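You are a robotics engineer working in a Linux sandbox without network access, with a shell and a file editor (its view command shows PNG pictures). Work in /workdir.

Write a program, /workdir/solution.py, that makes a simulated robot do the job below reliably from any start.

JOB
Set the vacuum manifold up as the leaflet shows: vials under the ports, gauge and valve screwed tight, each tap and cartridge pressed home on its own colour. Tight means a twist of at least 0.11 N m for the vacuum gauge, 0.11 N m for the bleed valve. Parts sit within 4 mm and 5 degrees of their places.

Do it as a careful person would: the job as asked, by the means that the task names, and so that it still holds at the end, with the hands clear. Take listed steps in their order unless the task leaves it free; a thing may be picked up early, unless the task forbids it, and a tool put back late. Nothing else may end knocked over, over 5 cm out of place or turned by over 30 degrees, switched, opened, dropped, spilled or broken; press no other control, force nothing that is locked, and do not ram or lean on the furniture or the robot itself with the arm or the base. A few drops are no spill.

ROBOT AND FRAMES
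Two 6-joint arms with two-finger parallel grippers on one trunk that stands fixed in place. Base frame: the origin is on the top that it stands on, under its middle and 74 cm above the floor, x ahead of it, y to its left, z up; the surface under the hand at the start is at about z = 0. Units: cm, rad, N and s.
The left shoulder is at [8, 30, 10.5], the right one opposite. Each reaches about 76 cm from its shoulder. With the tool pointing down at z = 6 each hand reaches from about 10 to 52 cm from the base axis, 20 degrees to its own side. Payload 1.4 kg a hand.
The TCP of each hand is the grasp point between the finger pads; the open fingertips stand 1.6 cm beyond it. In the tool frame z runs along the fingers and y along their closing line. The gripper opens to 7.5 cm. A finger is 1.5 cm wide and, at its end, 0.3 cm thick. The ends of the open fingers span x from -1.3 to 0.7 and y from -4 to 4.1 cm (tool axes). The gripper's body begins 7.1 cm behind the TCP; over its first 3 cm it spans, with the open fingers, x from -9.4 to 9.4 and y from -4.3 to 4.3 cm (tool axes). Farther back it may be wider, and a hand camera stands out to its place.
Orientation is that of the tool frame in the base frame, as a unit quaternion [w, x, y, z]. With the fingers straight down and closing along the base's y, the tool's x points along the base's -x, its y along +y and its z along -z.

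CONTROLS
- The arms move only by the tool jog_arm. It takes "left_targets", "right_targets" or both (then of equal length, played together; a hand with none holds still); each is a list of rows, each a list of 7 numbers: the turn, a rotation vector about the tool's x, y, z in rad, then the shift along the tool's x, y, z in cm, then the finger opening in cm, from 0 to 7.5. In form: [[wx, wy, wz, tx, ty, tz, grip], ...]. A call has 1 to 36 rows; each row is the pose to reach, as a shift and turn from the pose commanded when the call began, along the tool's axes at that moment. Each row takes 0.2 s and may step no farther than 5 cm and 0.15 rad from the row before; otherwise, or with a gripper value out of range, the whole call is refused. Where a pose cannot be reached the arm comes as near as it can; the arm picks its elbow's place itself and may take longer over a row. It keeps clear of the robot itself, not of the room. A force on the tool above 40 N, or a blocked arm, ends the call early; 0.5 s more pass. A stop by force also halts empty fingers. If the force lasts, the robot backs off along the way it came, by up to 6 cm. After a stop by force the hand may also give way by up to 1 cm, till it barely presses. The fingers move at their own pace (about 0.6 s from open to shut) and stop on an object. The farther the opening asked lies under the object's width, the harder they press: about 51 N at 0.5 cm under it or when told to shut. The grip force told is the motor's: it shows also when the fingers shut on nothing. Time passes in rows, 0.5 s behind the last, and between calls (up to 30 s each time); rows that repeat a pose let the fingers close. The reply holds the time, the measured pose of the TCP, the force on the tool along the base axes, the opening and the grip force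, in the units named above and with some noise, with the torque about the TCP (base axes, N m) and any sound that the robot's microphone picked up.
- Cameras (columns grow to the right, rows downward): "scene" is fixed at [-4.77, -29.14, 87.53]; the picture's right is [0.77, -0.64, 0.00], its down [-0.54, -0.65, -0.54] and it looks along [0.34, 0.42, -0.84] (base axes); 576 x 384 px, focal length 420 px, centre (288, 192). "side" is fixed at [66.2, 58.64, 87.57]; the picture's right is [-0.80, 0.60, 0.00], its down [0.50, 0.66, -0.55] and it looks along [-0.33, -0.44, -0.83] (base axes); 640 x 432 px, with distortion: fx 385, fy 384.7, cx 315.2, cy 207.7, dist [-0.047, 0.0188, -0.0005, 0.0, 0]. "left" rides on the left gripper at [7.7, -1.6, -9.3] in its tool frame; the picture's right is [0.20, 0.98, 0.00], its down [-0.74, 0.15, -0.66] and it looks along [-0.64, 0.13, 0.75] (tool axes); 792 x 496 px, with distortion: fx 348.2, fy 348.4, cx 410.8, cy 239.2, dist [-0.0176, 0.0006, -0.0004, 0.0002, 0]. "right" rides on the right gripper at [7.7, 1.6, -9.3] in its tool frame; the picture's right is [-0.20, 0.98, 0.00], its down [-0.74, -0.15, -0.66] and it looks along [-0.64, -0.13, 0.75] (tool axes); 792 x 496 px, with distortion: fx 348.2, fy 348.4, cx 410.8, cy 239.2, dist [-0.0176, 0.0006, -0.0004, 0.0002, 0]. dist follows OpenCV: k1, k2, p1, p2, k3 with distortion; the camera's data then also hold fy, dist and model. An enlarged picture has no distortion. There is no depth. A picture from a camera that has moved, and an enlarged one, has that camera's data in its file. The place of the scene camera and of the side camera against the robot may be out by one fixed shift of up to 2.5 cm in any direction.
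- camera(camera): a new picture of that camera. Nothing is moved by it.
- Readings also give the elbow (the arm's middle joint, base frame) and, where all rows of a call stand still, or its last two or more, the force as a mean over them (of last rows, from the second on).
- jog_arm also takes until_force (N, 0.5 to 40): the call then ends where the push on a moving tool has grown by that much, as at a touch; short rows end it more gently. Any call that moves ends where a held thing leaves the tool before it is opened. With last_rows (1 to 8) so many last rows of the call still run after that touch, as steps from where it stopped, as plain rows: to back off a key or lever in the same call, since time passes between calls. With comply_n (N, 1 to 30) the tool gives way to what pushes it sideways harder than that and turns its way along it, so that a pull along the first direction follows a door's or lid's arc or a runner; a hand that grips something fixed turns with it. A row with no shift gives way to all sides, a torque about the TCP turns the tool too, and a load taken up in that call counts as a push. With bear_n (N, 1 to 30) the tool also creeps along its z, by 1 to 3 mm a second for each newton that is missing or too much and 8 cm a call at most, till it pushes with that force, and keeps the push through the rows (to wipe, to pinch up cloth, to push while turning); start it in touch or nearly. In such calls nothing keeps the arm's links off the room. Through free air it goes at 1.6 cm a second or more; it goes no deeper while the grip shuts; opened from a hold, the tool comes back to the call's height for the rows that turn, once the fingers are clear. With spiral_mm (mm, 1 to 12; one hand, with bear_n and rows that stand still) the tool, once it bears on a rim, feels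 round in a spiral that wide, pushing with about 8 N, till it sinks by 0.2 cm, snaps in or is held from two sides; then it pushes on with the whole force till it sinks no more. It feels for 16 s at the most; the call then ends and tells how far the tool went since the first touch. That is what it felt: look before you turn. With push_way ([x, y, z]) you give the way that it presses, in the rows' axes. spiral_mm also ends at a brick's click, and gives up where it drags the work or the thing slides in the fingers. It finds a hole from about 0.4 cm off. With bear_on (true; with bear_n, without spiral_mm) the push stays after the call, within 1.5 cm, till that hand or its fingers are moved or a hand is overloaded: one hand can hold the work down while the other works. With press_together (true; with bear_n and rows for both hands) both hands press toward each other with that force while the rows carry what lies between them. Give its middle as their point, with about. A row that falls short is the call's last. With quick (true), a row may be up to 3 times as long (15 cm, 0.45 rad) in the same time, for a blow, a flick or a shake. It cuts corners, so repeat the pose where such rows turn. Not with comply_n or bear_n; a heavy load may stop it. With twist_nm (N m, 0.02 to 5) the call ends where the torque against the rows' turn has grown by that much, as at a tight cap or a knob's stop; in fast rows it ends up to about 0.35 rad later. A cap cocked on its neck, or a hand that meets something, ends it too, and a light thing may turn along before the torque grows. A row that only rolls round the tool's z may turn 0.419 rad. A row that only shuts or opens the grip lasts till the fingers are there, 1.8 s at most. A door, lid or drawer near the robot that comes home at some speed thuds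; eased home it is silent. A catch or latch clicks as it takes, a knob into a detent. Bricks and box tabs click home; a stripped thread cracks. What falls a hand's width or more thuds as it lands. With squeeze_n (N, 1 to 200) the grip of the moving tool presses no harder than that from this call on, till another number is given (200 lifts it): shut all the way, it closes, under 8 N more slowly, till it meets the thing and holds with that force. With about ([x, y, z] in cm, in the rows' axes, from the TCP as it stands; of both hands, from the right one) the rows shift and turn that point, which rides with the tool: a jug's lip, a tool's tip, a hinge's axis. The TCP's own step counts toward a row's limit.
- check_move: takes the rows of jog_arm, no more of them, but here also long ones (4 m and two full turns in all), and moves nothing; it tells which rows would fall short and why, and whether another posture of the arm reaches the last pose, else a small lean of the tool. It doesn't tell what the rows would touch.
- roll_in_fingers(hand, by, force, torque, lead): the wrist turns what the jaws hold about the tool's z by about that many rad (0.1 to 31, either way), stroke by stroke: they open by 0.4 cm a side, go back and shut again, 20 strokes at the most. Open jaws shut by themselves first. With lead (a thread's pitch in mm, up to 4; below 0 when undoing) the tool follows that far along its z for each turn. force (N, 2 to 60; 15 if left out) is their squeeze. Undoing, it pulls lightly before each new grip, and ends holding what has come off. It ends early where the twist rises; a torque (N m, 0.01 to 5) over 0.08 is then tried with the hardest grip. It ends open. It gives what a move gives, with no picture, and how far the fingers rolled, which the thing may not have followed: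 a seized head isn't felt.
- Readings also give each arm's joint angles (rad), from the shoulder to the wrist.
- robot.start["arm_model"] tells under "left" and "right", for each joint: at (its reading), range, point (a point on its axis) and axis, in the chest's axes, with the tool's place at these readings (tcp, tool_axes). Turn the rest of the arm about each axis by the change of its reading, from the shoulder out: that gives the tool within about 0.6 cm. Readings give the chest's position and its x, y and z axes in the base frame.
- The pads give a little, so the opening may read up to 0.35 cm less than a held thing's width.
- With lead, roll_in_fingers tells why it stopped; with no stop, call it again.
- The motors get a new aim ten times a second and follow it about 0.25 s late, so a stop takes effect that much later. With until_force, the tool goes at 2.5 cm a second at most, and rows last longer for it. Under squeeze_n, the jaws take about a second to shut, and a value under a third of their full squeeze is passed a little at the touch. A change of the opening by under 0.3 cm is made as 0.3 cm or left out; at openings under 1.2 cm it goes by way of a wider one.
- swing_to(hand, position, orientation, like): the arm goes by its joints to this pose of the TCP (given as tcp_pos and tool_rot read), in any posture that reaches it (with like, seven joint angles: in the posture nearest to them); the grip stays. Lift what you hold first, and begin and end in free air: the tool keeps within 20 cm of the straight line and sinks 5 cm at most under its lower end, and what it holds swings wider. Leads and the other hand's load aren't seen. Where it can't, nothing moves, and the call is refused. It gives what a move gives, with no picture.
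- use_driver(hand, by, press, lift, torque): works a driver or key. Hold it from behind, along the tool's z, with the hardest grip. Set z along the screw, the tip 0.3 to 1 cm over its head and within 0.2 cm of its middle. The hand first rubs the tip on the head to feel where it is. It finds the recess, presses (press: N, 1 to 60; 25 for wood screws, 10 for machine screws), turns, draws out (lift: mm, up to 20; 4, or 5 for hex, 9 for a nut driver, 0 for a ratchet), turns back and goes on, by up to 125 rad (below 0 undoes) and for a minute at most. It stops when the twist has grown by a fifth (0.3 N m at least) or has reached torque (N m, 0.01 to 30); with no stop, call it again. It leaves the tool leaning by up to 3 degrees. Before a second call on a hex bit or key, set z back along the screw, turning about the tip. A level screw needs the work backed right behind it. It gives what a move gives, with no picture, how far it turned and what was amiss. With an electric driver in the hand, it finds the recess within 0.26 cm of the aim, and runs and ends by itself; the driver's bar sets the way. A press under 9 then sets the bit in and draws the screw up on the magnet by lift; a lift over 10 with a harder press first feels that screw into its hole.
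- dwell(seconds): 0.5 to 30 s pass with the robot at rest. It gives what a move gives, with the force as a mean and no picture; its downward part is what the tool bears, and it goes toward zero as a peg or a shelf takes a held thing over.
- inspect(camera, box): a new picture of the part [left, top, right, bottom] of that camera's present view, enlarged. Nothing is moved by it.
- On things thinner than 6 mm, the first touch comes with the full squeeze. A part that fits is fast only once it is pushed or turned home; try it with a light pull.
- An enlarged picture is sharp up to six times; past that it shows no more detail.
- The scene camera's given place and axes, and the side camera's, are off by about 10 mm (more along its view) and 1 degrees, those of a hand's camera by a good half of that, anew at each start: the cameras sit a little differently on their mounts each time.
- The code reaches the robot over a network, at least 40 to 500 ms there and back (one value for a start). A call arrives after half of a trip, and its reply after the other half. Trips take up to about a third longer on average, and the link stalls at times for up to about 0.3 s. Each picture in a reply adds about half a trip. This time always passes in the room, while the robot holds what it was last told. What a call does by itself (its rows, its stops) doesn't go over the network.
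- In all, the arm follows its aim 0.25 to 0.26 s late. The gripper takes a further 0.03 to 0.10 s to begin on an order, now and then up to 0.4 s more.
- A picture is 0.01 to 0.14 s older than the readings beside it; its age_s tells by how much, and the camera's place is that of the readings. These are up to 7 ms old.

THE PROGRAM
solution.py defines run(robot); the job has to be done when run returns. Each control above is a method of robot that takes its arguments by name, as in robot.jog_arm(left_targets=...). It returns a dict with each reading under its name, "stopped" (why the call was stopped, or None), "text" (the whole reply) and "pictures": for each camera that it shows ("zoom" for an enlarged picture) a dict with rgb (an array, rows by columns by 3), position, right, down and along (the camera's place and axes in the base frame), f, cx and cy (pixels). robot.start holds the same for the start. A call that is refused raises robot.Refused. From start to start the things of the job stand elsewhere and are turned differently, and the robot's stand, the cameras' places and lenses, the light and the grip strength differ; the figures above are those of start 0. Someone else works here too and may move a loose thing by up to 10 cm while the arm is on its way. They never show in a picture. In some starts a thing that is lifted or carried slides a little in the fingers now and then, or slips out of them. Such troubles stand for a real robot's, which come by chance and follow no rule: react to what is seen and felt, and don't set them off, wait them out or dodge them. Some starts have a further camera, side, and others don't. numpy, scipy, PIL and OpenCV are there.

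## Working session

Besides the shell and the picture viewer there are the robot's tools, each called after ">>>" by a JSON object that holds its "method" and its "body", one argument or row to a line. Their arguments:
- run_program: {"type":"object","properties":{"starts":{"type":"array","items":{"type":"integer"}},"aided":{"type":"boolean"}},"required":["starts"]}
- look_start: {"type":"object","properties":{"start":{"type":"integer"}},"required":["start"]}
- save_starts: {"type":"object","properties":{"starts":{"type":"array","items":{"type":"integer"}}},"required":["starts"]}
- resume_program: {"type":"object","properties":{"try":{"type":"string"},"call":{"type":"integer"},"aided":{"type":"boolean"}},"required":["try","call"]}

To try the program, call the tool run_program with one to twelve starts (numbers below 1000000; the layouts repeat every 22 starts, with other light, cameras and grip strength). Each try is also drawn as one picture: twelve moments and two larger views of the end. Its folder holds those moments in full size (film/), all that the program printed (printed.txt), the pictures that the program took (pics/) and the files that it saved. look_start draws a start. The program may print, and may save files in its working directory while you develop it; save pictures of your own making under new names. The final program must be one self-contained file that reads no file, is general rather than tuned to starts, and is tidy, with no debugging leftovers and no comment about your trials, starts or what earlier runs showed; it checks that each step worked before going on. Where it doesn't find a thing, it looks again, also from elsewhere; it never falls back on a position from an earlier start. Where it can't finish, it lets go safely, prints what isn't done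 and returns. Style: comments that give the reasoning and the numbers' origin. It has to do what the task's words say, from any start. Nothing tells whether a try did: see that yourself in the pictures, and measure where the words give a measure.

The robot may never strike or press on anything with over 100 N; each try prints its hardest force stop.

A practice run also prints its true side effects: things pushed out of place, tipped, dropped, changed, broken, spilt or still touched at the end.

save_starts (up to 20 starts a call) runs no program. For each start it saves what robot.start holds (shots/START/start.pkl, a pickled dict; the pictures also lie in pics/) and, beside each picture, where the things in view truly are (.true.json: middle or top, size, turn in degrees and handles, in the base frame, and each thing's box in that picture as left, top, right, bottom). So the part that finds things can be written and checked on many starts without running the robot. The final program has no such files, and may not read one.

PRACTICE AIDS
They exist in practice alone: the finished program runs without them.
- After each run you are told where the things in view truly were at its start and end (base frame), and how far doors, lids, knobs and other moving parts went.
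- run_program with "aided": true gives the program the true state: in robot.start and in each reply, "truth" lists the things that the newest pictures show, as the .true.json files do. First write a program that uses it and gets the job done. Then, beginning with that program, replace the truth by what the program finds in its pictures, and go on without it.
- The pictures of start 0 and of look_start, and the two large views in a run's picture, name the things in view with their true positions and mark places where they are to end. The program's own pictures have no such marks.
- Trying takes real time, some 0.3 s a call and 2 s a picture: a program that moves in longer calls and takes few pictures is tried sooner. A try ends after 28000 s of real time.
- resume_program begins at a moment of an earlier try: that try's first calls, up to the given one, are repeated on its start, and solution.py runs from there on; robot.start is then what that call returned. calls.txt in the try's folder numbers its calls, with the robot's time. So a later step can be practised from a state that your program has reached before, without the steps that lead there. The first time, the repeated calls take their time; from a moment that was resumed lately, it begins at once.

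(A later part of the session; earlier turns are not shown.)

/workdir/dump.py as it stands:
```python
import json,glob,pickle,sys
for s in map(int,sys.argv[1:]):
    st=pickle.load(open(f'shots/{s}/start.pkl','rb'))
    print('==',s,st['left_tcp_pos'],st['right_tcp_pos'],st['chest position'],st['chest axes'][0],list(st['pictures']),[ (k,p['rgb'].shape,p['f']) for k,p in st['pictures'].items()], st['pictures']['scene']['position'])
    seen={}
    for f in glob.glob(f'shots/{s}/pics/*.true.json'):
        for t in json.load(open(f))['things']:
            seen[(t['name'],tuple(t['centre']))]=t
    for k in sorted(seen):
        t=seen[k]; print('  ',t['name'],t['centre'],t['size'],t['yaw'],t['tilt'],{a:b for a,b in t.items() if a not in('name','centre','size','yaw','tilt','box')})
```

View /workdir/v/m1.png

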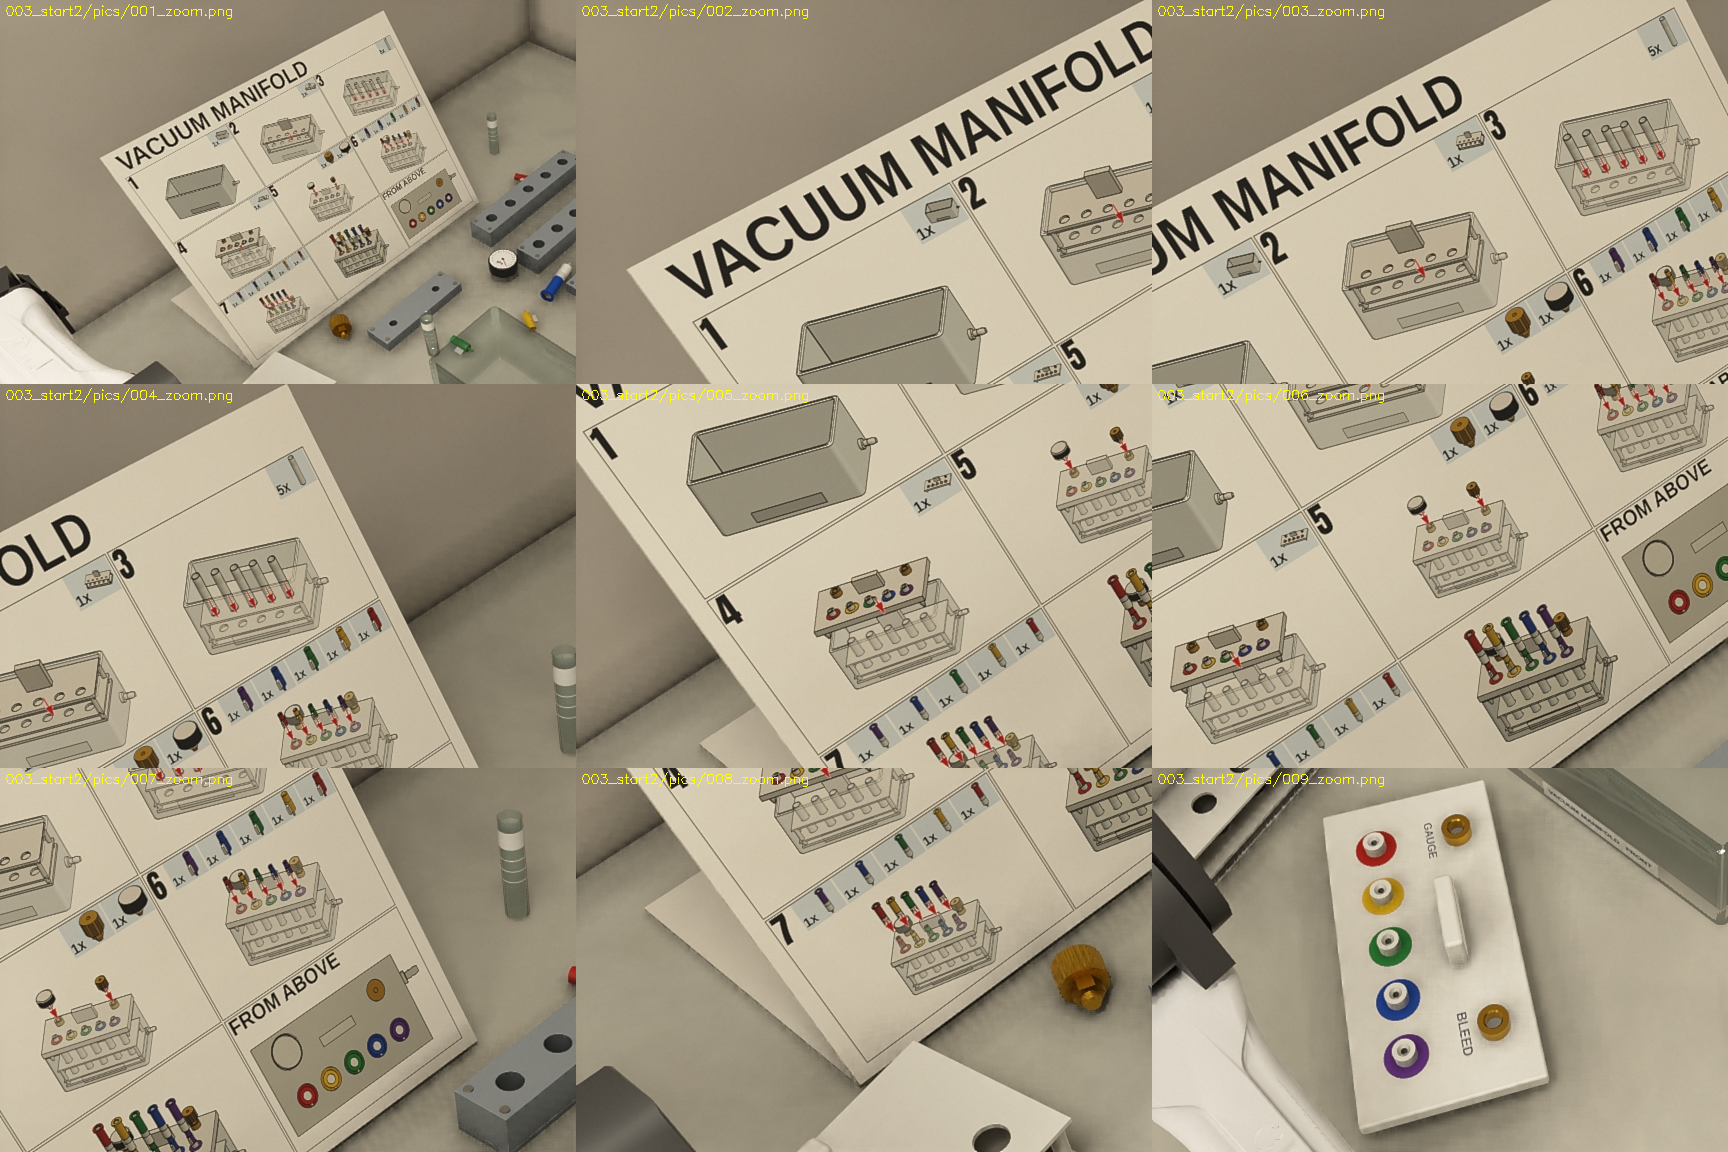

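View /workdir/runs/003_start2/film.png

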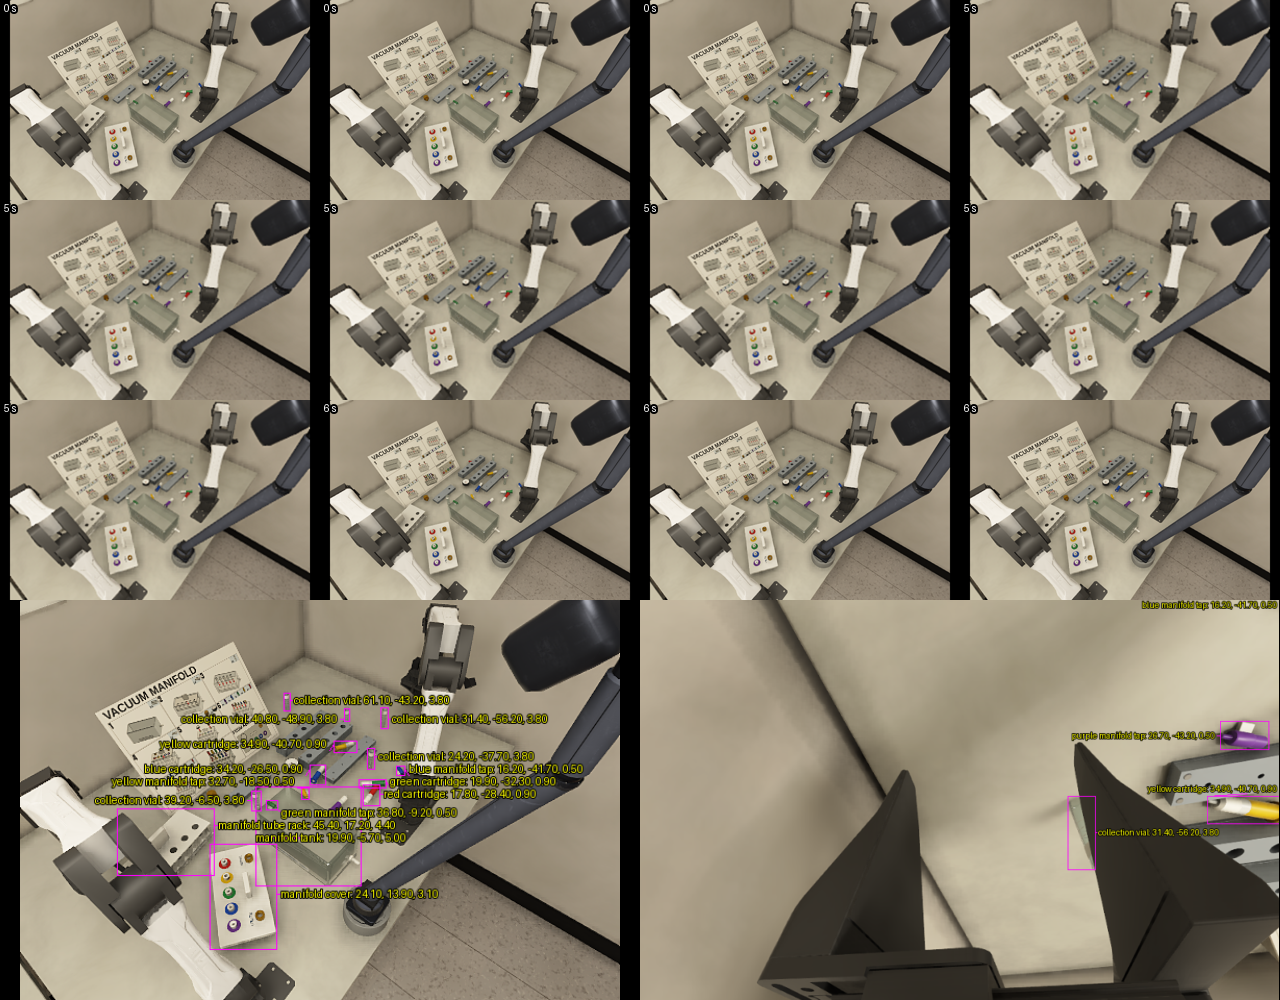

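```bash
cd /workdir && cat > solution.py <<'E'
import numpy as np, time, os, sys
def run(robot):
    print(os.getcwd(), os.listdir('.'), os.path.exists('/workdir/dump.py'), os.cpu_count(), time.time())
    def call(name,**k):
        t=time.time()
        try:
            r=getattr(robot,name)(**k)
        except robot.Refused as e:
            print(name,'REFUSED',e); return
        print('##',name,round(time.time()-t,2),'s',list(r.get('pictures',{})),[x for x in r if 'right_' not in x and 'left_' not in x]); print(r['text'][:900])
        return r
    call('jog_arm',left_targets=[[0,0,0,0,0,-1,7.5],[0,0,0,0,0,-2,7.5]])
    call('jog_arm',left_targets=[[0,0,0,0,0,0,7.5]]*36)
    call('check_move',left_targets=[[0,0,0,0,0,-3,7.5],[0,0,0,0,0,-10,7.5]])
    call('camera',camera='left')
    call('camera',camera='scene')
    call('inspect',camera='left',box=[300,100,500,300])
    call('dwell',seconds=0.5)
    call('swing_to',hand='left',position=[35,20,25],orientation=[0.3827,0,0.9239,0])
    print(time.time())
E
```

```text
(no output)
```

>>> {"method": "run_program", "body": {
  "starts": [0,1,2,3]
}}

```text
start 0: the program ran to its end; ended at 12 s after 8 calls; force stops 0; side effects: none; picture: runs/004_start0/film.png
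truly, at the start (base frame, cm): manifold tank middle [22.6, 18.2, 5.0], turned -78.0 degrees; manifold tube rack middle [54.7, 51.1, 4.4], turned 161.0 degrees; manifold cover middle [24.9, 43.5, 3.1], turned -174.0 degrees; collection vial middle [35.9, -21.9, 3.8], turned 60.0 degrees; collection vial middle [20.4, 0.2, 3.8], turned 103.0 degrees; collection vial middle [39.9, -25.4, 3.8], turned 139.0 degrees; collection vial middle [17.1, -7.3, 3.8], turned -107.0 degrees; collection vial middle [62.6, -11.8, 3.8], turned -118.0 degrees; red manifold tap middle [32.1, -20.0, 0.5], turned -14.0 degrees; red cartridge middle [37.7, 15.6, 0.9], turned 11.0 degrees; yellow manifold tap middle [53.3, 30.1, 0.5], turned -54.0 degrees; yellow cartridge middle [34.2, -2.7, 0.9], turned -105.0 degrees; green manifold tap middle [43.4, -13.4, 0.5], turned 52.0 degrees; green cartridge middle [53.7, -9.7, 0.9], turned -133.0 degrees; blue manifold tap middle [45.4, -12.4, 0.5], turned 24.0 degrees; blue cartridge middle [10.4, -1.2, 0.9], turned -31.0 degrees
truly, at the end (base frame, cm): manifold tank middle [22.6, 18.2, 5.0], turned -78.0 degrees; manifold tube rack middle [54.7, 51.1, 4.4], turned 161.0 degrees; manifold cover middle [24.9, 43.5, 3.1], turned -174.0 degrees; collection vial middle [35.9, -21.9, 3.8], turned 60.0 degrees; collection vial middle [20.4, 0.2, 3.8], turned 103.0 degrees; collection vial middle [39.9, -25.4, 3.8], turned 139.0 degrees; collection vial middle [17.1, -7.3, 3.8], turned -107.0 degrees; collection vial middle [62.6, -11.8, 3.8], turned -118.0 degrees; red manifold tap middle [32.1, -20.0, 0.5], turned -14.0 degrees; red cartridge middle [37.7, 15.6, 0.9], turned 11.0 degrees; yellow manifold tap middle [53.3, 30.1, 0.5], turned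 -54.0 degrees; yellow cartridge middle [34.2, -2.7, 0.9], turned -105.0 degrees; green manifold tap middle [43.4, -13.4, 0.5], turned 52.0 degrees; green cartridge middle [53.7, -9.7, 0.9], turned -133.0 degrees; blue manifold tap middle [45.4, -12.4, 0.5], turned 24.0 degrees; blue cartridge middle [10.4, -1.2, 0.9], turned -31.0 degrees
.3, -29.89, 34.39]
left joints allow a turn about the tool's z of: [2.094, -2.094]
chest position: [0.0, -0.01, 10.52]
chest axes: [[1.0, 0.0, 0.0], [0.0, 1.0, 0.0], [0.0, 0.0, 1.0]]
## check_move 0.84 s [] ['stopped', 'text', 'left hand would fall short', 'pictures']
left hand would fall short: row 1, 2 (row 1: joint 4 at its end (1 is at the shoulder); short by 2.9 cm and 0.0 rad; no clear posture reaches the last pose from here; it does with the tool turned by [0.367, -0.367, 0.0] rad about the base axes)
## camera 1.52 s ['left'] ['stopped', 'text', 'taken', 'pictures']
taken
## camera 1.02 s ['scene'] ['stopped', 'text', 'taken', 'pictures']
taken
## inspect 1.33 s ['zoom'] ['stopped', 'text', '2.48 times; it has an f, cx and cy of its own', 'pictures']
2.48 times; it has an f, cx and cy of its own
## dwell 1.15 s [] ['stopped', 'text', 'clock', 'chest position', 'chest axes', 'pictures']
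clock: 10.3
left_tcp_pos: [39.71, 29.51, 14.93]
left_tool_rot: [-0.003, -0.003, 1.0, -0.007]
left_wrist_force: [-5.8, 0.2, -4.1]
left_mean force: [-5.84, -0.15, -3.19]
left_torque: [-0.01, -0.07, -0.03]
left_opening: 7.49
left_gripper_force: 0.1
left_joint angles: [0.007, 0.449, 0.0, 1.178, 1.52, 1.557, 0.012]
left_elbow: [19.42, 29.9, 34.28]
right_tcp_pos: [39.79, -29.38, 12.21]
right_tool_rot: [-0.006, 0.001, 1.0, 0.006]
right_wrist_force: [0.1, -0.1, 0.2]
right_mean force: [-0.04, 0.0, 0.05]
right_torque: [-0.04, 0.0, -0.01]
right_opening: 7.49
right_gripper_force: 0.0
right_joint angles: [0.01, 0.443, 0.0, 1.297, 1.415, 1.557, 0.012]
right_elbow: [19.3, -29.89, 34.39]
chest position: [0.0, -0.01, 10.52]
chest axes: [[1.0, 0.0, 0.0], [0.0, 1.0, 0.0], [0.0, 0.0, 1.0]]
## swing_to 2.02 s [] ['stopped', 'text', 'clock', 'chest position', 'chest axes', 'pictures']
clock: 11.6
left_tcp_pos: [34.19, 19.97, 25.17]
left_tool_rot: [0.37, 0.017, 0.929, -0.006]
left_wrist_force: [1.2, 0.7, 2.1]
left_torque: [0.0, 0.13, -0.08]
left_opening: 7.49
left_gripper_force: 0.0
left_joint angles: [0.456, -0.298, 0.0, 1.696, 1.03, 1.857, 0.311]
left_elbow: [0.8, 32.51, 35.69]
right_tcp_pos: [39.78, -29.38, 12.21]
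right_tool_rot: [-0.006, 0.001, 1.0, 0.006]
right_wrist_force: [0.5, 0.6, -1.0]
right_torque: [0.01, 0.02, 0.03]
right_opening: 7.49
right_gripper_force: 0.1
right_joint angles: [0.01, 0.443, 0.0, 1.297, 1.415, 1.557, 0.012]
right_elbow: [19.3, -29.89, 34.39]
chest position: [0.0, -0.01, 10.52]
chest axes: [[1.0, 0.0, 0.0], [0.0, 1.0, 0.0], [0.0, 0.0, 1.0]]
1798273402.2365263

start 1: the program ran to its end; ended at 12 s after 8 calls; force stops 0; side effects: none; picture: runs/004_start1/film.png
truly, at the start (base frame, cm): manifold tank middle [31.1, 18.9, 5.0], turned -90.0 degrees; manifold tube rack middle [47.3, 60.2, 4.4], turned 102.0 degrees; manifold cover middle [24.4, 44.3, 3.1], turned 143.0 degrees; collection vial middle [21.7, 27.2, 3.8], turned -12.0 degrees; collection vial middle [24.7, -7.6, 3.8], turned -90.0 degrees; collection vial middle [36.4, -4.9, 3.8], turned -70.0 degrees; collection vial middle [42.4, 20.5, 3.8], turned 99.0 degrees; collection vial middle [13.3, 9.7, 3.8], turned 89.0 degrees; red manifold tap middle [42.7, -11.0, 0.5], turned 143.0 degrees; red cartridge middle [35.9, -14.7, 0.9], turned -96.0 degrees; yellow manifold tap middle [44.1, -4.9, 0.5], turned 32.0 degrees; yellow cartridge middle [52.6, 9.3, 0.9], turned 137.0 degrees; green manifold tap middle [23.4, -21.7, 0.5], turned -63.0 degrees; green cartridge middle [24.7, -0.5, 0.9], turned 71.0 degrees; blue manifold tap middle [15.2, 15.2, 0.5], turned 120.0 degrees; blue cartridge middle [52.5, 4.9, 0.9], turned -180.0 degrees
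truly, at the end (base frame, cm): manifold tank middle [31.1, 18.9, 5.0], turned -90.0 degrees; manifold tube rack middle [47.3, 60.2, 4.4], turned 102.0 degrees; manifold cover middle [24.4, 44.3, 3.1], turned 143.0 degrees; collection vial middle [21.7, 27.2, 3.8], turned -12.0 degrees; collection vial middle [24.7, -7.6, 3.8], turned -90.0 degrees; collection vial middle [36.4, -4.9, 3.8], turned -70.0 degrees; collection vial middle [42.4, 20.5, 3.8], turned 99.0 degrees; collection vial middle [13.3, 9.7, 3.8], turned 89.0 degrees; red manifold tap middle [42.7, -11.0, 0.5], turned 143.0 degrees; red cartridge middle [35.9, -14.7, 0.9], turned -96.0 degrees; yellow manifold tap middle [44.1, -4.9, 0.5], turned 32.0 degrees; yellow cartridge middle [52.6, 9.3, 0.9], turned 137.0 degrees; green manifold tap middle [23.4, -21.7, 0.5], turned -63.0 degrees; green cartridge middle [24.7, -0.5, 0.9], turned 71.0 degrees; blue manifold tap middle [15.2, 15.2, 0.5], turned 120.0 degrees; blue cartridge middle [52.5, 4.9, 0.9], turned -180.0 degrees
.49, -29.91, 34.2]
left joints allow a turn about the tool's z of: [2.094, -2.094]
chest position: [-0.0, 0.0, 10.5]
chest axes: [[1.0, 0.0, 0.0], [0.0, 1.0, 0.0], [0.0, 0.0, 1.0]]
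## check_move 0.87 s [] ['stopped', 'text', 'left hand would fall short', 'pictures']
left hand would fall short: row 1, 2 (row 1: joint 4 at its end (1 is at the shoulder); short by 1.0 cm and 0.0 rad; no clear posture reaches the last pose from here; it does with the tool turned by [0.367, -0.367, 0.0] rad about the base axes)
## camera 1.86 s ['left'] ['stopped', 'text', 'taken', 'pictures']
taken
## camera 0.99 s ['scene'] ['stopped', 'text', 'taken', 'pictures']
taken
## inspect 1.44 s ['zoom'] ['stopped', 'text', '2.48 times; it has an f, cx and cy of its own', 'pictures']
2.48 times; it has an f, cx and cy of its own
## dwell 1.19 s [] ['stopped', 'text', 'clock', 'chest position', 'chest axes', 'pictures']
clock: 10.3
left_tcp_pos: [39.71, 29.43, 12.84]
left_tool_rot: [-0.005, -0.003, 1.0, -0.007]
left_wrist_force: [-5.6, -0.6, -2.4]
left_mean force: [-4.81, -0.03, -2.8]
left_torque: [-0.01, -0.06, -0.03]
left_opening: 7.5
left_gripper_force: 0.0
left_joint angles: [0.009, 0.44, 0.0, 1.274, 1.436, 1.557, 0.012]
left_elbow: [19.19, 29.91, 34.39]
right_tcp_pos: [39.8, -29.43, 12.22]
right_tool_rot: [-0.01, 0.002, 1.0, 0.005]
right_wrist_force: [0.0, 0.2, 0.1]
right_mean force: [-0.01, 0.12, 0.29]
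right_torque: [0.01, -0.04, 0.01]
right_opening: 7.5
right_gripper_force: 0.1
right_joint angles: [0.009, 0.452, 0.0, 1.283, 1.426, 1.559, 0.014]
right_elbow: [19.49, -29.91, 34.2]
chest position: [-0.0, 0.0, 10.5]
chest axes: [[1.0, 0.0, 0.0], [0.0, 1.0, 0.0], [0.0, 0.0, 1.0]]
## swing_to 1.96 s [] ['stopped', 'text', 'clock', 'chest position', 'chest axes', 'pictures']
clock: 11.6
left_tcp_pos: [34.21, 20.1, 25.35]
left_tool_rot: [0.374, 0.014, 0.927, -0.005]
left_wrist_force: [-0.3, 1.8, 2.5]
left_torque: [0.02, 0.12, -0.1]
left_opening: 7.5
left_gripper_force: 0.0
left_joint angles: [0.454, -0.304, 0.0, 1.698, 1.026, 1.861, 0.312]
left_elbow: [0.69, 32.6, 35.69]
right_tcp_pos: [39.8, -29.43, 12.22]
right_tool_rot: [-0.01, 0.002, 1.0, 0.005]
right_wrist_force: [-0.2, 0.6, 0.2]
right_torque: [0.01, -0.01, -0.04]
right_opening: 7.5
right_gripper_force: 0.0
right_joint angles: [0.009, 0.452, 0.0, 1.283, 1.426, 1.559, 0.014]
right_elbow: [19.49, -29.91, 34.2]
chest position: [-0.0, 0.0, 10.5]
chest axes: [[1.0, 0.0001, 0.0], [-0.0001, 1.0, 0.0], [0.0, 0.0, 1.0]]
1798273402.4496171

start 2: the program ran to its end; ended at 14 s after 8 calls; force stops 0; side effects: none; picture: runs/004_start2/film.png
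truly, at the start (base frame, cm): manifold tank middle [19.9, -5.7, 5.0], turned 179.0 degrees; manifold tube rack middle [45.4, 17.2, 4.4], turned -80.0 degrees; manifold cover middle [24.1, 13.9, 3.1], turned 145.0 degrees; collection vial middle [39.2, -6.5, 3.8], turned 50.0 degrees; collection vial middle [31.4, -56.2, 3.8], turned 179.0 degrees; collection vial middle [61.1, -43.2, 3.8], turned 104.0 degrees; collection vial middle [40.8, -48.9, 3.8], turned 151.0 degrees; collection vial middle [24.2, -37.7, 3.8], turned -95.0 degrees; red cartridge middle [17.8, -28.4, 0.9], turned 139.0 degrees; yellow manifold tap middle [32.7, -18.5, 0.5], turned -122.0 degrees; yellow cartridge middle [34.9, -40.7, 0.9], turned -113.0 degrees; green manifold tap middle [36.8, -9.2, 0.5], turned 92.0 degrees; green cartridge middle [19.9, -32.3, 0.9], turned 41.0 degrees; blue manifold tap middle [16.2, -41.7, 0.5], turned 57.0 degrees; blue cartridge middle [34.2, -26.5, 0.9], turned -78.0 degrees; purple manifold tap middle [26.7, -43.2, 0.5], turned 157.0 degrees
truly, at the end (base frame, cm): manifold tank middle [19.9, -5.7, 5.0], turned 179.0 degrees; manifold tube rack middle [45.4, 17.2, 4.4], turned -80.0 degrees; manifold cover middle [24.1, 13.9, 3.1], turned 145.0 degrees; collection vial middle [39.2, -6.5, 3.8], turned 50.0 degrees; collection vial middle [31.4, -56.2, 3.8], turned 179.0 degrees; collection vial middle [61.1, -43.2, 3.8], turned 104.0 degrees; collection vial middle [40.8, -48.9, 3.8], turned 151.0 degrees; collection vial middle [24.2, -37.7, 3.8], turned -95.0 degrees; red cartridge middle [17.8, -28.4, 0.9], turned 139.0 degrees; yellow manifold tap middle [32.7, -18.5, 0.5], turned -122.0 degrees; yellow cartridge middle [34.9, -40.7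, 0.9], turned -113.0 degrees; green manifold tap middle [36.8, -9.2, 0.5], turned 92.0 degrees; green cartridge middle [19.9, -32.3, 0.9], turned 41.0 degrees; blue manifold tap middle [16.2, -41.7, 0.5], turned 57.0 degrees; blue cartridge middle [34.2, -26.5, 0.9], turned -78.0 degrees; purple manifold tap middle [26.7, -43.2, 0.5], turned 157.0 degrees
.5, -40.6, 34.9]
left joints allow a turn about the tool's z of: [2.094, -2.094]
chest position: [0.01, -0.01, 10.51]
chest axes: [[1.0, 0.0, 0.0], [0.0, 1.0, 0.0], [0.0, 0.0, 1.0]]
## check_move 1.19 s [] ['stopped', 'text', 'left hand would fall short', 'pictures']
left hand would fall short: row 1, 2 (row 1: joint 4 at its end (1 is at the shoulder); short by 1.5 cm and 0.0 rad; no clear posture reaches the last pose from here; it does with the tool turned by [0.367, -0.367, 0.0] rad about the base axes)
## camera 2.12 s ['left'] ['stopped', 'text', 'taken', 'pictures']
taken
## camera 1.33 s ['scene'] ['stopped', 'text', 'taken', 'pictures']
taken
## inspect 1.68 s ['zoom'] ['stopped', 'text', '2.48 times; it has an f, cx and cy of its own', 'pictures']
2.48 times; it has an f, cx and cy of its own
## dwell 2.16 s [] ['stopped', 'text', 'clock', 'chest position', 'chest axes', 'pictures']
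clock: 12.5
left_tcp_pos: [39.85, 29.44, 13.58]
left_tool_rot: [0.0, -0.002, 1.0, -0.004]
left_wrist_force: [-6.9, 0.2, -3.0]
left_mean force: [-5.69, 0.17, -2.98]
left_torque: [-0.04, -0.04, -0.01]
left_opening: 7.5
left_gripper_force: 0.1
left_joint angles: [0.01, 0.44, 0.0, 1.244, 1.457, 1.562, 0.014]
left_elbow: [19.18, 29.91, 34.42]
right_tcp_pos: [18.62, -63.0, 11.75]
right_tool_rot: [-0.005, 0.009, 1.0, -0.002]
right_wrist_force: [-0.9, -1.0, 0.3]
right_mean force: [-0.07, 0.09, -0.37]
right_torque: [-0.03, 0.0, 0.0]
right_opening: 7.5
right_gripper_force: 0.1
right_joint angles: [-1.091, 0.389, 0.0, 1.391, 1.365, 1.581, -1.072]
right_elbow: [11.5, -40.6, 34.9]
chest position: [0.01, -0.01, 10.51]
chest axes: [[1.0, 0.0, 0.0], [0.0, 1.0, 0.0], [0.0, 0.0, 1.0]]
## swing_to 2.35 s [] ['stopped', 'text', 'clock', 'chest position', 'chest axes', 'pictures']
clock: 14.1
left_tcp_pos: [34.16, 20.11, 25.13]
left_tool_rot: [0.372, 0.016, 0.928, -0.004]
left_wrist_force: [0.4, 0.2, 1.6]
left_torque: [0.07, 0.14, -0.08]
left_opening: 7.5
left_gripper_force: 0.1
left_joint angles: [0.452, -0.304, 0.0, 1.703, 1.025, 1.859, 0.309]
left_elbow: [0.7, 32.6, 35.69]
right_tcp_pos: [18.62, -63.0, 11.75]
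right_tool_rot: [-0.005, 0.009, 1.0, -0.002]
right_wrist_force: [-0.4, 1.0, 0.3]
right_torque: [-0.01, 0.02, -0.01]
right_opening: 7.5
right_gripper_force: 0.2
right_joint angles: [-1.091, 0.389, 0.0, 1.391, 1.365, 1.581, -1.072]
right_elbow: [11.5, -40.6, 34.9]
chest position: [0.01, -0.01, 10.51]
chest axes: [[1.0, 0.0, 0.0], [0.0, 1.0, 0.0], [0.0, 0.0, 1.0]]
1798273406.1279843

start 3: the program ran to its end; ended at 12 s after 8 calls; force stops 0; side effects: none; picture: runs/004_start3/film.png
truly, at the start (base frame, cm): manifold tank middle [22.2, -13.1, 5.0], turned -14.0 degrees; manifold tube rack middle [51.5, 14.1, 4.4], turned -154.0 degrees; manifold cover middle [20.8, 13.0, 3.1], turned -110.0 degrees; collection vial middle [43.8, -10.0, 3.8], turned -64.0 degrees; collection vial middle [38.8, -21.1, 3.8], turned 179.0 degrees; collection vial middle [40.0, -32.1, 3.8], turned 167.0 degrees; collection vial middle [48.5, -38.6, 4.2], turned -111.0 degrees; collection vial middle [45.6, -65.9, 3.8], turned -70.0 degrees; red manifold tap middle [25.8, -45.3, 0.5], turned -26.0 degrees; red cartridge middle [53.6, -56.9, 0.9], turned -99.0 degrees; yellow manifold tap middle [34.0, -35.8, 0.5], turned 116.0 degrees; yellow cartridge middle [13.7, -42.1, 0.9], turned -169.0 degrees; green manifold tap middle [21.5, -65.5, 0.5], turned 12.0 degrees; green cartridge middle [44.7, -50.3, 0.9], turned 71.0 degrees; blue manifold tap middle [18.7, -59.1, 0.5], turned -156.0 degrees; blue cartridge middle [35.4, -65.4, 0.9], turned 132.0 degrees
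truly, at the end (base frame, cm): manifold tank middle [22.2, -13.1, 5.0], turned -14.0 degrees; manifold tube rack middle [51.5, 14.1, 4.4], turned -154.0 degrees; manifold cover middle [20.8, 13.0, 3.1], turned -110.0 degrees; collection vial middle [43.8, -10.0, 3.8], turned -64.0 degrees; collection vial middle [38.8, -21.1, 3.8], turned 179.0 degrees; collection vial middle [40.0, -32.1, 3.8], turned 167.0 degrees; collection vial middle [48.5, -38.6, 4.2], turned -111.0 degrees; collection vial middle [45.6, -65.9, 3.8], turned -70.0 degrees; red manifold tap middle [25.8, -45.3, 0.5], turned -26.0 degrees; red cartridge middle [53.6, -56.9, 0.9], turned -99.0 degrees; yellow manifold tap middle [34.0, -35.8, 0.5], turned 116.0 degrees; yellow cartridge middle [13.7, -42.1, 0.9], turned -169.0 degrees; green manifold tap middle [21.5, -65.5, 0.5], turned 12.0 degrees; green cartridge middle [44.7, -50.3, 0.9], turned 71.0 degrees; blue manifold tap middle [18.7, -59.1, 0.5], turned -156.0 degrees; blue cartridge middle [35.4, -65.4, 0.9], turned 132.0 degrees
.58, -40.7, 34.9]
left joints allow a turn about the tool's z of: [2.094, -2.094]
chest position: [-0.0, 0.02, 10.5]
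chest axes: [[1.0, 0.0, 0.0], [0.0, 1.0, 0.0], [0.0, 0.0, 1.0]]
## check_move 0.85 s [] ['stopped', 'text', 'left hand would fall short', 'pictures']
left hand would fall short: row 1, 2 (row 1: joint 4 at its end (1 is at the shoulder); short by 1.2 cm and 0.0 rad; no clear posture reaches the last pose from here; it does with the tool turned by [0.367, -0.367, 0.0] rad about the base axes)
## camera 1.74 s ['left'] ['stopped', 'text', 'taken', 'pictures']
taken
## camera 0.95 s ['scene'] ['stopped', 'text', 'taken', 'pictures']
taken
## inspect 1.37 s ['zoom'] ['stopped', 'text', '2.48 times; it has an f, cx and cy of its own', 'pictures']
2.48 times; it has an f, cx and cy of its own
## dwell 1.44 s [] ['stopped', 'text', 'clock', 'chest position', 'chest axes', 'pictures']
clock: 10.9
left_tcp_pos: [39.6, 29.45, 13.27]
left_tool_rot: [-0.005, -0.003, 1.0, -0.007]
left_wrist_force: [-4.4, 0.2, -1.7]
left_mean force: [-4.43, 0.04, -2.69]
left_torque: [0.01, -0.04, -0.03]
left_opening: 7.51
left_gripper_force: 0.0
left_joint angles: [0.009, 0.438, 0.0, 1.26, 1.454, 1.557, 0.014]
left_elbow: [19.2, 29.89, 34.4]
right_tcp_pos: [18.61, -62.95, 11.71]
right_tool_rot: [-0.005, 0.01, 1.0, -0.001]
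right_wrist_force: [-0.8, -0.3, 0.2]
right_mean force: [0.08, -0.2, 0.2]
right_torque: [0.03, -0.01, 0.02]
right_opening: 7.51
right_gripper_force: 0.1
right_joint angles: [-1.091, 0.389, 0.0, 1.391, 1.365, 1.581, -1.072]
right_elbow: [11.58, -40.7, 34.9]
chest position: [-0.0, 0.02, 10.5]
chest axes: [[1.0, 0.0, 0.0], [0.0, 1.0, 0.0], [0.0, 0.0, 1.0]]
## swing_to 1.92 s [] ['stopped', 'text', 'clock', 'chest position', 'chest axes', 'pictures']
clock: 12.2
left_tcp_pos: [34.21, 20.0, 25.3]
left_tool_rot: [0.372, 0.017, 0.928, -0.006]
left_wrist_force: [1.1, 1.4, 2.8]
left_torque: [0.01, 0.12, -0.1]
left_opening: 7.51
left_gripper_force: 0.1
left_joint angles: [0.456, -0.298, 0.0, 1.693, 1.03, 1.857, 0.311]
left_elbow: [0.8, 32.51, 35.7]
right_tcp_pos: [18.61, -62.95, 11.71]
right_tool_rot: [-0.005, 0.01, 1.0, -0.001]
right_wrist_force: [0.1, -0.2, 0.2]
right_torque: [-0.01, 0.0, 0.02]
right_opening: 7.51
right_gripper_force: 0.1
right_joint angles: [-1.091, 0.389, 0.0, 1.391, 1.365, 1.581, -1.072]
right_elbow: [11.58, -40.7, 34.9]
chest position: [-0.0, 0.02, 10.5]
chest axes: [[1.0, 0.0001, 0.0], [-0.0001, 1.0, 0.0], [0.0, 0.0, 1.0]]
1798273401.652666
```

```bash
cd /workdir && grep -a -E "^##|^/|allow|stopp" runs/004_start0/printed.txt | cut -c1-300; head -c 900 runs/004_start0/printed.txt; cat runs/004_start0/calls.txt; ls runs/004_start0/ runs/004_start0/pics
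cat > dump2.py <<'E'
import json,glob,pickle,sys,numpy as np
for s in range(22):
    seen={}
    for f in glob.glob(f'shots/{s}/pics/*.true.json'):
        for t in json.load(open(f))['things']:
            seen[(t['name'],tuple(t['centre']))]=t
    o=f'{s:2d} '
    for n in ['manifold tank','manifold tube rack','manifold cover']:
        for k,t in seen.items():
            if k[0]==n: o+=f"{n[-5:]} {t['centre'][:2]} {t['yaw']:.0f} | "
    P=np.array([t['centre'] for k,t in seen.items() if not k[0].startswith('manifold')])
    odd=[(k[0],t['centre'],t['tilt']) for k,t in seen.items() if ('vial' in k[0] and (t['tilt']>1 or t['centre'][2]!=3.8)) or ('tap' in k[0] and (t['tilt']<88 or t['centre'][2]>0.6)) or ('cartr' in k[0] and (t['centre'][2]>1.0)) or 'gauge' in k[0] or 'valve' in k[0]]
    print(o,P.min(0)[:2],P.max(0)[:2],odd)
E
python3 dump2.py
```

```text
/workdir/runs/004_start0 ['.link', 'solution.py', 'printed.txt', 'pics'] True 2 1798273384.1388147
## jog_arm 1.38 s [] ['stopped', 'text', 'clock', "left joints allow a turn about the tool's z of", 'chest position', 'chest axes', 'pictures']
left joints allow a turn about the tool's z of: [2.094, -2.094]
## jog_arm 8.85 s [] ['stopped', 'text', 'clock', "left joints allow a turn about the tool's z of", 'chest position', 'chest axes', 'pictures']
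left joints allow a turn about the tool's z of: [2.094, -2.094]
## check_move 0.84 s [] ['stopped', 'text', 'left hand would fall short', 'pictures']
## camera 1.52 s ['left'] ['stopped', 'text', 'taken', 'pictures']
## camera 1.02 s ['scene'] ['stopped', 'text', 'taken', 'pictures']
## inspect 1.33 s ['zoom'] ['stopped', 'text', '2.48 times; it has an f, cx and cy of its own', 'pictures']
## dwell 1.15 s [] ['stopped', 'text', 'clock', 'chest position', 'chest axes', 'pictures']
## swing_to 2.02 s [] ['stopped', 'text', 'clock', 'chest position', 'chest axes', 'pictures']
/workdir/runs/004_start0 ['.link', 'solution.py', 'printed.txt', 'pics'] True 2 1798273384.1388147
## jog_arm 1.38 s [] ['stopped', 'text', 'clock', "left joints allow a turn about the tool's z of", 'chest position', 'chest axes', 'pictures']
clock: 1.0
left_tcp_pos: [39.89, 29.49, 14.86]
left_tool_rot: [0.001, -0.003, 1.0, -0.007]
left_wrist_force: [-7.5, -0.6, -4.0]
left_torque: [0.01, -0.08, 0.0]
left_opening: 7.49
left_gripper_force: 0.0
left_joint angles: [0.007, 0.447, 0.0, 1.18, 1.511, 1.557, 0.012]
left_elbow: [19.42, 29.9, 34.28]
right_tcp_pos: [39.78, -29.38, 12.21]
right_tool_rot: [-0.006, 0.001, 1.0, 0.006]
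right_wrist_force: [-0.6, 0.4, 0.3]
right_torque: [0.01, 0.05, 0.0]
right_opening: 7.49
right_gripper_force: 0.0
right_joint angles: [0.01, 0.443, 0.0, 1.297, 1.415, 1.557, 0.012]
right_elbow: [19.3, -29.89, 34.39]
left joints allow a turn about the tool's z of: [2.094, -21 1.0 s jog_arm
2 8.9 s jog_arm
3 8.9 s check_move
4 9.0 s camera
5 9.1 s camera
6 9.2 s inspect
7 10.3 s dwell
8 11.6 s swing_to
runs/004_start0/:
calls.txt
film
film.png
pics
printed.txt
solution.py

runs/004_start0/pics:
000_left.json
000_left.png
000_right.json
000_right.png
000_scene.json
000_scene.png
000_side.json
000_side.png
005_left.json
005_left.png
006_scene.json
006_scene.png
007_zoom.json
007_zoom.png
 0  tank [22.6, 18.2] -78 |  rack [54.7, 51.1] 161 | cover [24.9, 43.5] -174 |  [ 10.4 -25.4] [62.6 30.1] []
 1  tank [31.1, 18.9] -90 |  rack [47.3, 60.2] 102 | cover [24.4, 44.3] 143 |  [ 13.3 -21.7] [52.6 27.2] []
 2  tank [19.9, -5.7] 179 |  rack [45.4, 17.2] -80 | cover [24.1, 13.9] 145 |  [ 16.2 -56.2] [61.1 -6.5] []
 3  tank [22.2, -13.1] -14 |  rack [51.5, 14.1] -154 | cover [20.8, 13.0] -110 |  [ 13.7 -65.9] [ 53.6 -10. ] [('collection vial', [48.5, -38.6, 4.2], 0)]
 4  tank [31.0, 18.7] -90 |  rack [46.4, 55.4] -85 | cover [23.0, 53.0] 29 |  [  8.7 -24.9] [56.1 23.8] []
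 5  tank [24.1, 10.4] 34 |  rack [52.8, 46.7] 65 | cover [27.9, 39.8] -13 |  [ 15.3 -35.5] [62.6 10.3] [('collection vial', [44.8, -20.0, 2.7], 54), ('yellow manifold tap', [45.0, -24.8, 0.7], 90)]
 6  tank [24.3, -18.4] 0 |  rack [38.8, 23.4] -168 | cover [15.6, 7.8] 94 |  [ 14.3 -55.6] [61.5 -7.2] []
 7  tank [27.3, 13.8] 157 |  rack [45.3, 33.9] -162 | cover [18.8, 42.6] -96 |  [ 14.4 -34.9] [58.8 15.7] []
 8  tank [31.0, 18.7] -90 |  rack [42.0, 46.4] 82 | cover [22.0, 50.0] -54 |  [ 20.1 -30.7] [57.7 31.8] []
 9  tank [31.0, 13.7] -90 |  rack [51.4, 54.1] -63 | cover [32.2, 44.5] 87 |  [ 13.7 -31.6] [58.2 16.7] []
10  tank [26.1, 15.4] 3 |  rack [59.7, 48.1] -3 | cover [27.4, 52.8] 143 |  [ 12.7 -25.4] [56.9 33.9] []
11  tank [20.5, 22.4] 93 |  rack [44.3, 49.1] -90 | cover [14.5, 50.9] 164 |  [ 26.2 -29.2] [63.  21.5] []
12  tank [24.4, 19.4] 89 |  rack [39.3, 56.6] -109 | cover [18.1, 49.0] -100 |  [ 10.8 -22.3] [52.8 23.7] []
13  tank [18.9, 5.8] 126 |  rack [40.1, 52.8] 59 | cover [26.3, 29.1] 178 |  [  9.9 -36.9] [57.4  8.6] []
14  tank [31.0, 13.7] -90 |  rack [47.5, 46.3] -84 | cover [26.9, 43.7] 137 |  [ 14.2 -28.6] [54.  14.6] [('red cartridge', [44.2, -10.3, 2.0], 59)]
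15  tank [26.6, 11.8] -91 |  rack [47.9, 53.8] -59 | cover [21.6, 44.5] -9 |  [ 10.8 -30. ] [48.3 34.3] []
16  tank [27.3, 14.2] -112 |  rack [48.1, 53.6] 164 | cover [20.1, 48.7] 152 |  [ 12.  -29.7] [62.5 15.5] []
17  tank [31.0, 18.7] -90 |  rack [44.3, 46.0] -82 | cover [21.1, 46.2] -171 |  [ 11.2 -30.6] [61.  14.3] []
18  tank [20.3, -0.2] -179 |  rack [46.2, 49.8] -134 | cover [22.6, 47.0] 100 |  [ 23.1 -33.5] [66.5 22.2] []
19  tank [23.9, -14.1] -83 |  rack [52.1, 26.2] 134 | cover [18.2, 12.9] -80 |  [ 33.7 -54.6] [60.1 -0.8] []
20  tank [18.6, -2.0] -179 |  rack [49.4, 16.8] -80 | cover [28.8, 27.6] 78 |  [ 23.3 -59.2] [54.5  3.1] []
21  tank [20.0, 13.3] 20 |  rack [50.8, 46.6] -18 | cover [26.8, 44.6] 121 |  [ 16.  -35.4] [64.2 13.5] []
```

```bash
mkdir -p /workdir/dev && cd /workdir/dev && cat > kin0.py <<'E'
import numpy as np, pickle
from scipy.spatial.transform import Rotation as Rot
def rv(v): return Rot.from_rotvec(v).as_matrix()
def Rz(a): return rv([0,0,a])
def Ry(a): return rv([0,a,0])
def Rx(a): return rv([a,0,0])
def T(R,p):
    M=np.eye(4); M[:3,:3]=R; M[:3,3]=p; return M
def quat(R): return np.roll(Rot.from_matrix(R).as_quat(),1)
def unquat(q): return Rot.from_quat(np.roll(q,-1)).as_matrix()
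L1,L2,A2,L3,TZ,TX=26.4,25.224,0.2402,7.4,16.58,4.4
LO=np.array([-2.583,-1.535,0.035,-1.535,0.035-np.pi/2,-2.059]); HI=np.array([2.583,2.059,3.054,1.535,3.106-np.pi/2,2.059])
def toq(side,j):
    s=1 if side=='left' else -1
    return np.array([-s*j[0],j[1],j[3],j[4],-s*(j[5]-np.pi/2),-s*j[6]])
def fromq(side,q):
    s=1 if side=='left' else -1
    return [float(x) for x in [-s*q[0],q[1],0,q[2],q[3],np.pi/2-s*q[4],-s*q[5]]]
def frames(side,q):
    s=1 if side=='left' else -1
    F=[T(Rz(q[0]),[6,30*s,10.5])]
    F.append(F[-1]@T(Ry(q[1]),[2,0,0]))
    F.append(F[-1]@T(Ry(q[2]),[0,0,L1]))
    F.append(F[-1]@T(Ry(q[3]),[-L2*np.sin(A2),0,L2*np.cos(A2)]))
    F.append(F[-1]@T(Rx(q[4]),[0,0,L3]))
    F.append(F[-1]@T(Rz(q[5]),[0,0,0]))
    F.append(F[-1]@T(np.eye(3),[TX,0,TZ]))
    return F
def fk(side,q): return frames(side,q)[-1]
def ik(side,M,margin=0.03):
    s=1 if side=='left' else -1
    R=M[:3,:3]; W=M[:3,3]-R@[TX,0,TZ]-[6,30*s,10.5]
    q1=np.arctan2(W[1],W[0]); Rl=Rz(-q1)@R; z=Rl[:,2]
    q5=-np.arcsin(np.clip(z[1],-1,1)); p=np.arctan2(z[0],z[2])
    if p<-1.2: p+=2*np.pi
    Q=Rx(-q5)@Ry(-p)@Rl; q6=np.arctan2(Q[1,0],Q[0,0])
    r=np.hypot(W[0],W[1])-2-L3*np.sin(p); h=W[2]-L3*np.cos(p)
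    c=(r*r+h*h-L1*L1-L2*L2)/(2*L1*L2)
    if abs(c)>0.995: return None
    e=np.arccos(c); q2=np.arctan2(r,h)-np.arctan2(L2*np.sin(e),L1+L2*np.cos(e)); q3=e+A2
    q=np.array([q1,q2,q3,p-q2-q3,q5,q6])
    if (q<LO+margin).any() or (q>HI-margin).any(): return None
    return q
if __name__=='__main__':
    for s in (0,2,19):
        st=pickle.load(open(f'../shots/{s}/start.pkl','rb'))
        for side in('left','right'):
            m=st['arm_model'][side]; q=toq(side,m['at']); F=frames(side,q); M=F[-1]
            print(np.round(M[:3,3]-[0,0,10.5]-m['tcp'],2),np.abs(M[:3,:3].T-m['tool_axes']).max().round(4),np.round(ik(side,M)-q,5),np.round(F[3][:3,3]-[0,0,10.5]-m['point'][4],2))
            Mr=T(unquat(st[side+'_tool_rot']),st[side+'_tcp_pos']); p=st['pictures'][side]
            C=np.linalg.inv(M)@T(np.array([p['right'],p['down'],p['along']]).T,p['position'])
            print('   ',np.round(Mr[:3,3]-M[:3,3],2),np.round(C[:3,3],2),np.round(Rot.from_matrix(C[:3,:3]).as_rotvec(),4))
E
python3 kin0.py
```

```text
[0.   0.   0.05] 0.0001 [-0.  0. -0.  0.  0. -0.] [0.   0.01 0.  ]
    [ 0.01 -0.01 -0.05] [ 7.71 -1.58 -9.3 ] [-0.6008 -0.4869  1.3038]
[0.   0.   0.05] 0.0001 [-0. -0.  0. -0.  0. -0.] [-0. -0. -0.]
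    [ 0.02 -0.   -0.04] [ 7.73  1.69 -9.18] [-0.5157 -0.6315  1.6898]
[-0.    0.    0.05] 0.0002 [-0.  0.  0. -0. -0. -0.] [ 0. -0.  0.]
    [ 0.   -0.   -0.05] [ 7.79 -1.57 -9.3 ] [-0.6011 -0.4866  1.3038]
[-0.   -0.    0.05] 0.0001 [ 0.  0. -0.  0. -0.  0.] [-0. -0.  0.]
    [ 0.   -0.02 -0.05] [ 7.85  1.6  -9.19] [-0.5163 -0.6311  1.6899]
[-0.    0.    0.04] 0.0001 [ 0. -0.  0. -0. -0.  0.] [ 0.  0. -0.]
    [-0.01 -0.   -0.05] [ 7.77 -1.62 -9.3 ] [-0.5994 -0.488   1.3044]
[-0.    0.    0.05] 0.0001 [ 0. -0.  0. -0.  0.  0.] [-0.  0.  0.]
    [ 0.   -0.   -0.05] [ 7.78  1.54 -9.21] [-0.5147 -0.6326  1.6902]
```

```bash
cd /workdir/dev && sed -i 's/16.58,4.4/16.63,4.4/' kin0.py && cat > exp0.py <<'E'
import sys,pickle,time,numpy as np
from kin0 import *
CAM={'left':T(rv([-0.6005,-0.487,1.304]),[7.75,-1.59,-9.33]),'right':T(rv([-0.5155,-0.6316,1.690]),[7.75,1.6,-9.25])}
HAND=np.array([[0,4,1.6],[0,-4,1.6],[11,0,-9],[-9.4,0,-8],[0,6,-8],[0,-6,-8]])
def views(side,target,n,rng,dist=(17,38),zmin=13):
    out=[]
    while len(out)<n:
        q=rng.uniform(LO+0.1,HI-0.1); q[4]*=0.6
        s=1 if side=='left' else -1
        q[0]=np.arctan2(target[1]-30*s,target[0]-6)+rng.uniform(-.7,.7)
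        M=fk(side,q); P=HAND@M[:3,:3].T+M[:3,3]
        if P[:,2].min()<zmin or P[:,0].max()>50 or P[:,0].min()<10 or (P[:,1]*s).min()<-8: continue
        C=M@CAM[side]; p=C[:3,:3].T@(np.array(target)-C[:3,3])
        if not dist[0]<p[2]<dist[1] or abs(p[0]/p[2])>0.5 or not -0.4<p[1]/p[2]<-0.05: continue
        if C[2,3]<18 or ik(side,M) is None: continue
        out.append(q)
    o=[out.pop(0)]
    while out: o.append(out.pop(int(np.argmin([np.abs(q-o[-1]).max() for q in out]))))
    return o
def swing(robot,side,M):
    return robot.swing_to(hand=side,position=M[:3,3].tolist(),orientation=quat(M[:3,:3]).tolist())
E
cat > ../solution.py <<'E'
import sys; sys.path.insert(0,'/workdir/dev')
from exp0 import *
def run(robot):
    tr={t['name']:t for t in robot.start['truth']}
    rng=np.random.default_rng(1); log=[]
    c=tr['manifold cover']['centre']
    for side,target,n in (('left',[c[0],c[1],2],45),('right',[38,-8,2],30)):
        for q in views(side,target,n,rng):
            M=fk(side,q)
            try: swing(robot,side,M)
            except robot.Refused as e: continue
            r=robot.dwell(seconds=0.5)
            p=robot.camera(camera=side)
            pic=p['pictures'][side]; 
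            log.append(dict(side=side,cmd=q,r={k:v for k,v in r.items() if k!='pictures'},pic=pic,truth=p.get('truth')))
        swing(robot,side,T(Ry(np.pi*0.75),[30,45 if side=='left' else -45,25]))
    pickle.dump(log,open('log.pkl','wb'))
E
cd /workdir/dev; time python3 -c "
from exp0 import *
print(len(views('left',[24,44,2],45,np.random.default_rng(1))))"
```

```text
45
real	0m11.902s
user	0m11.487s
sys	0m0.072s
```

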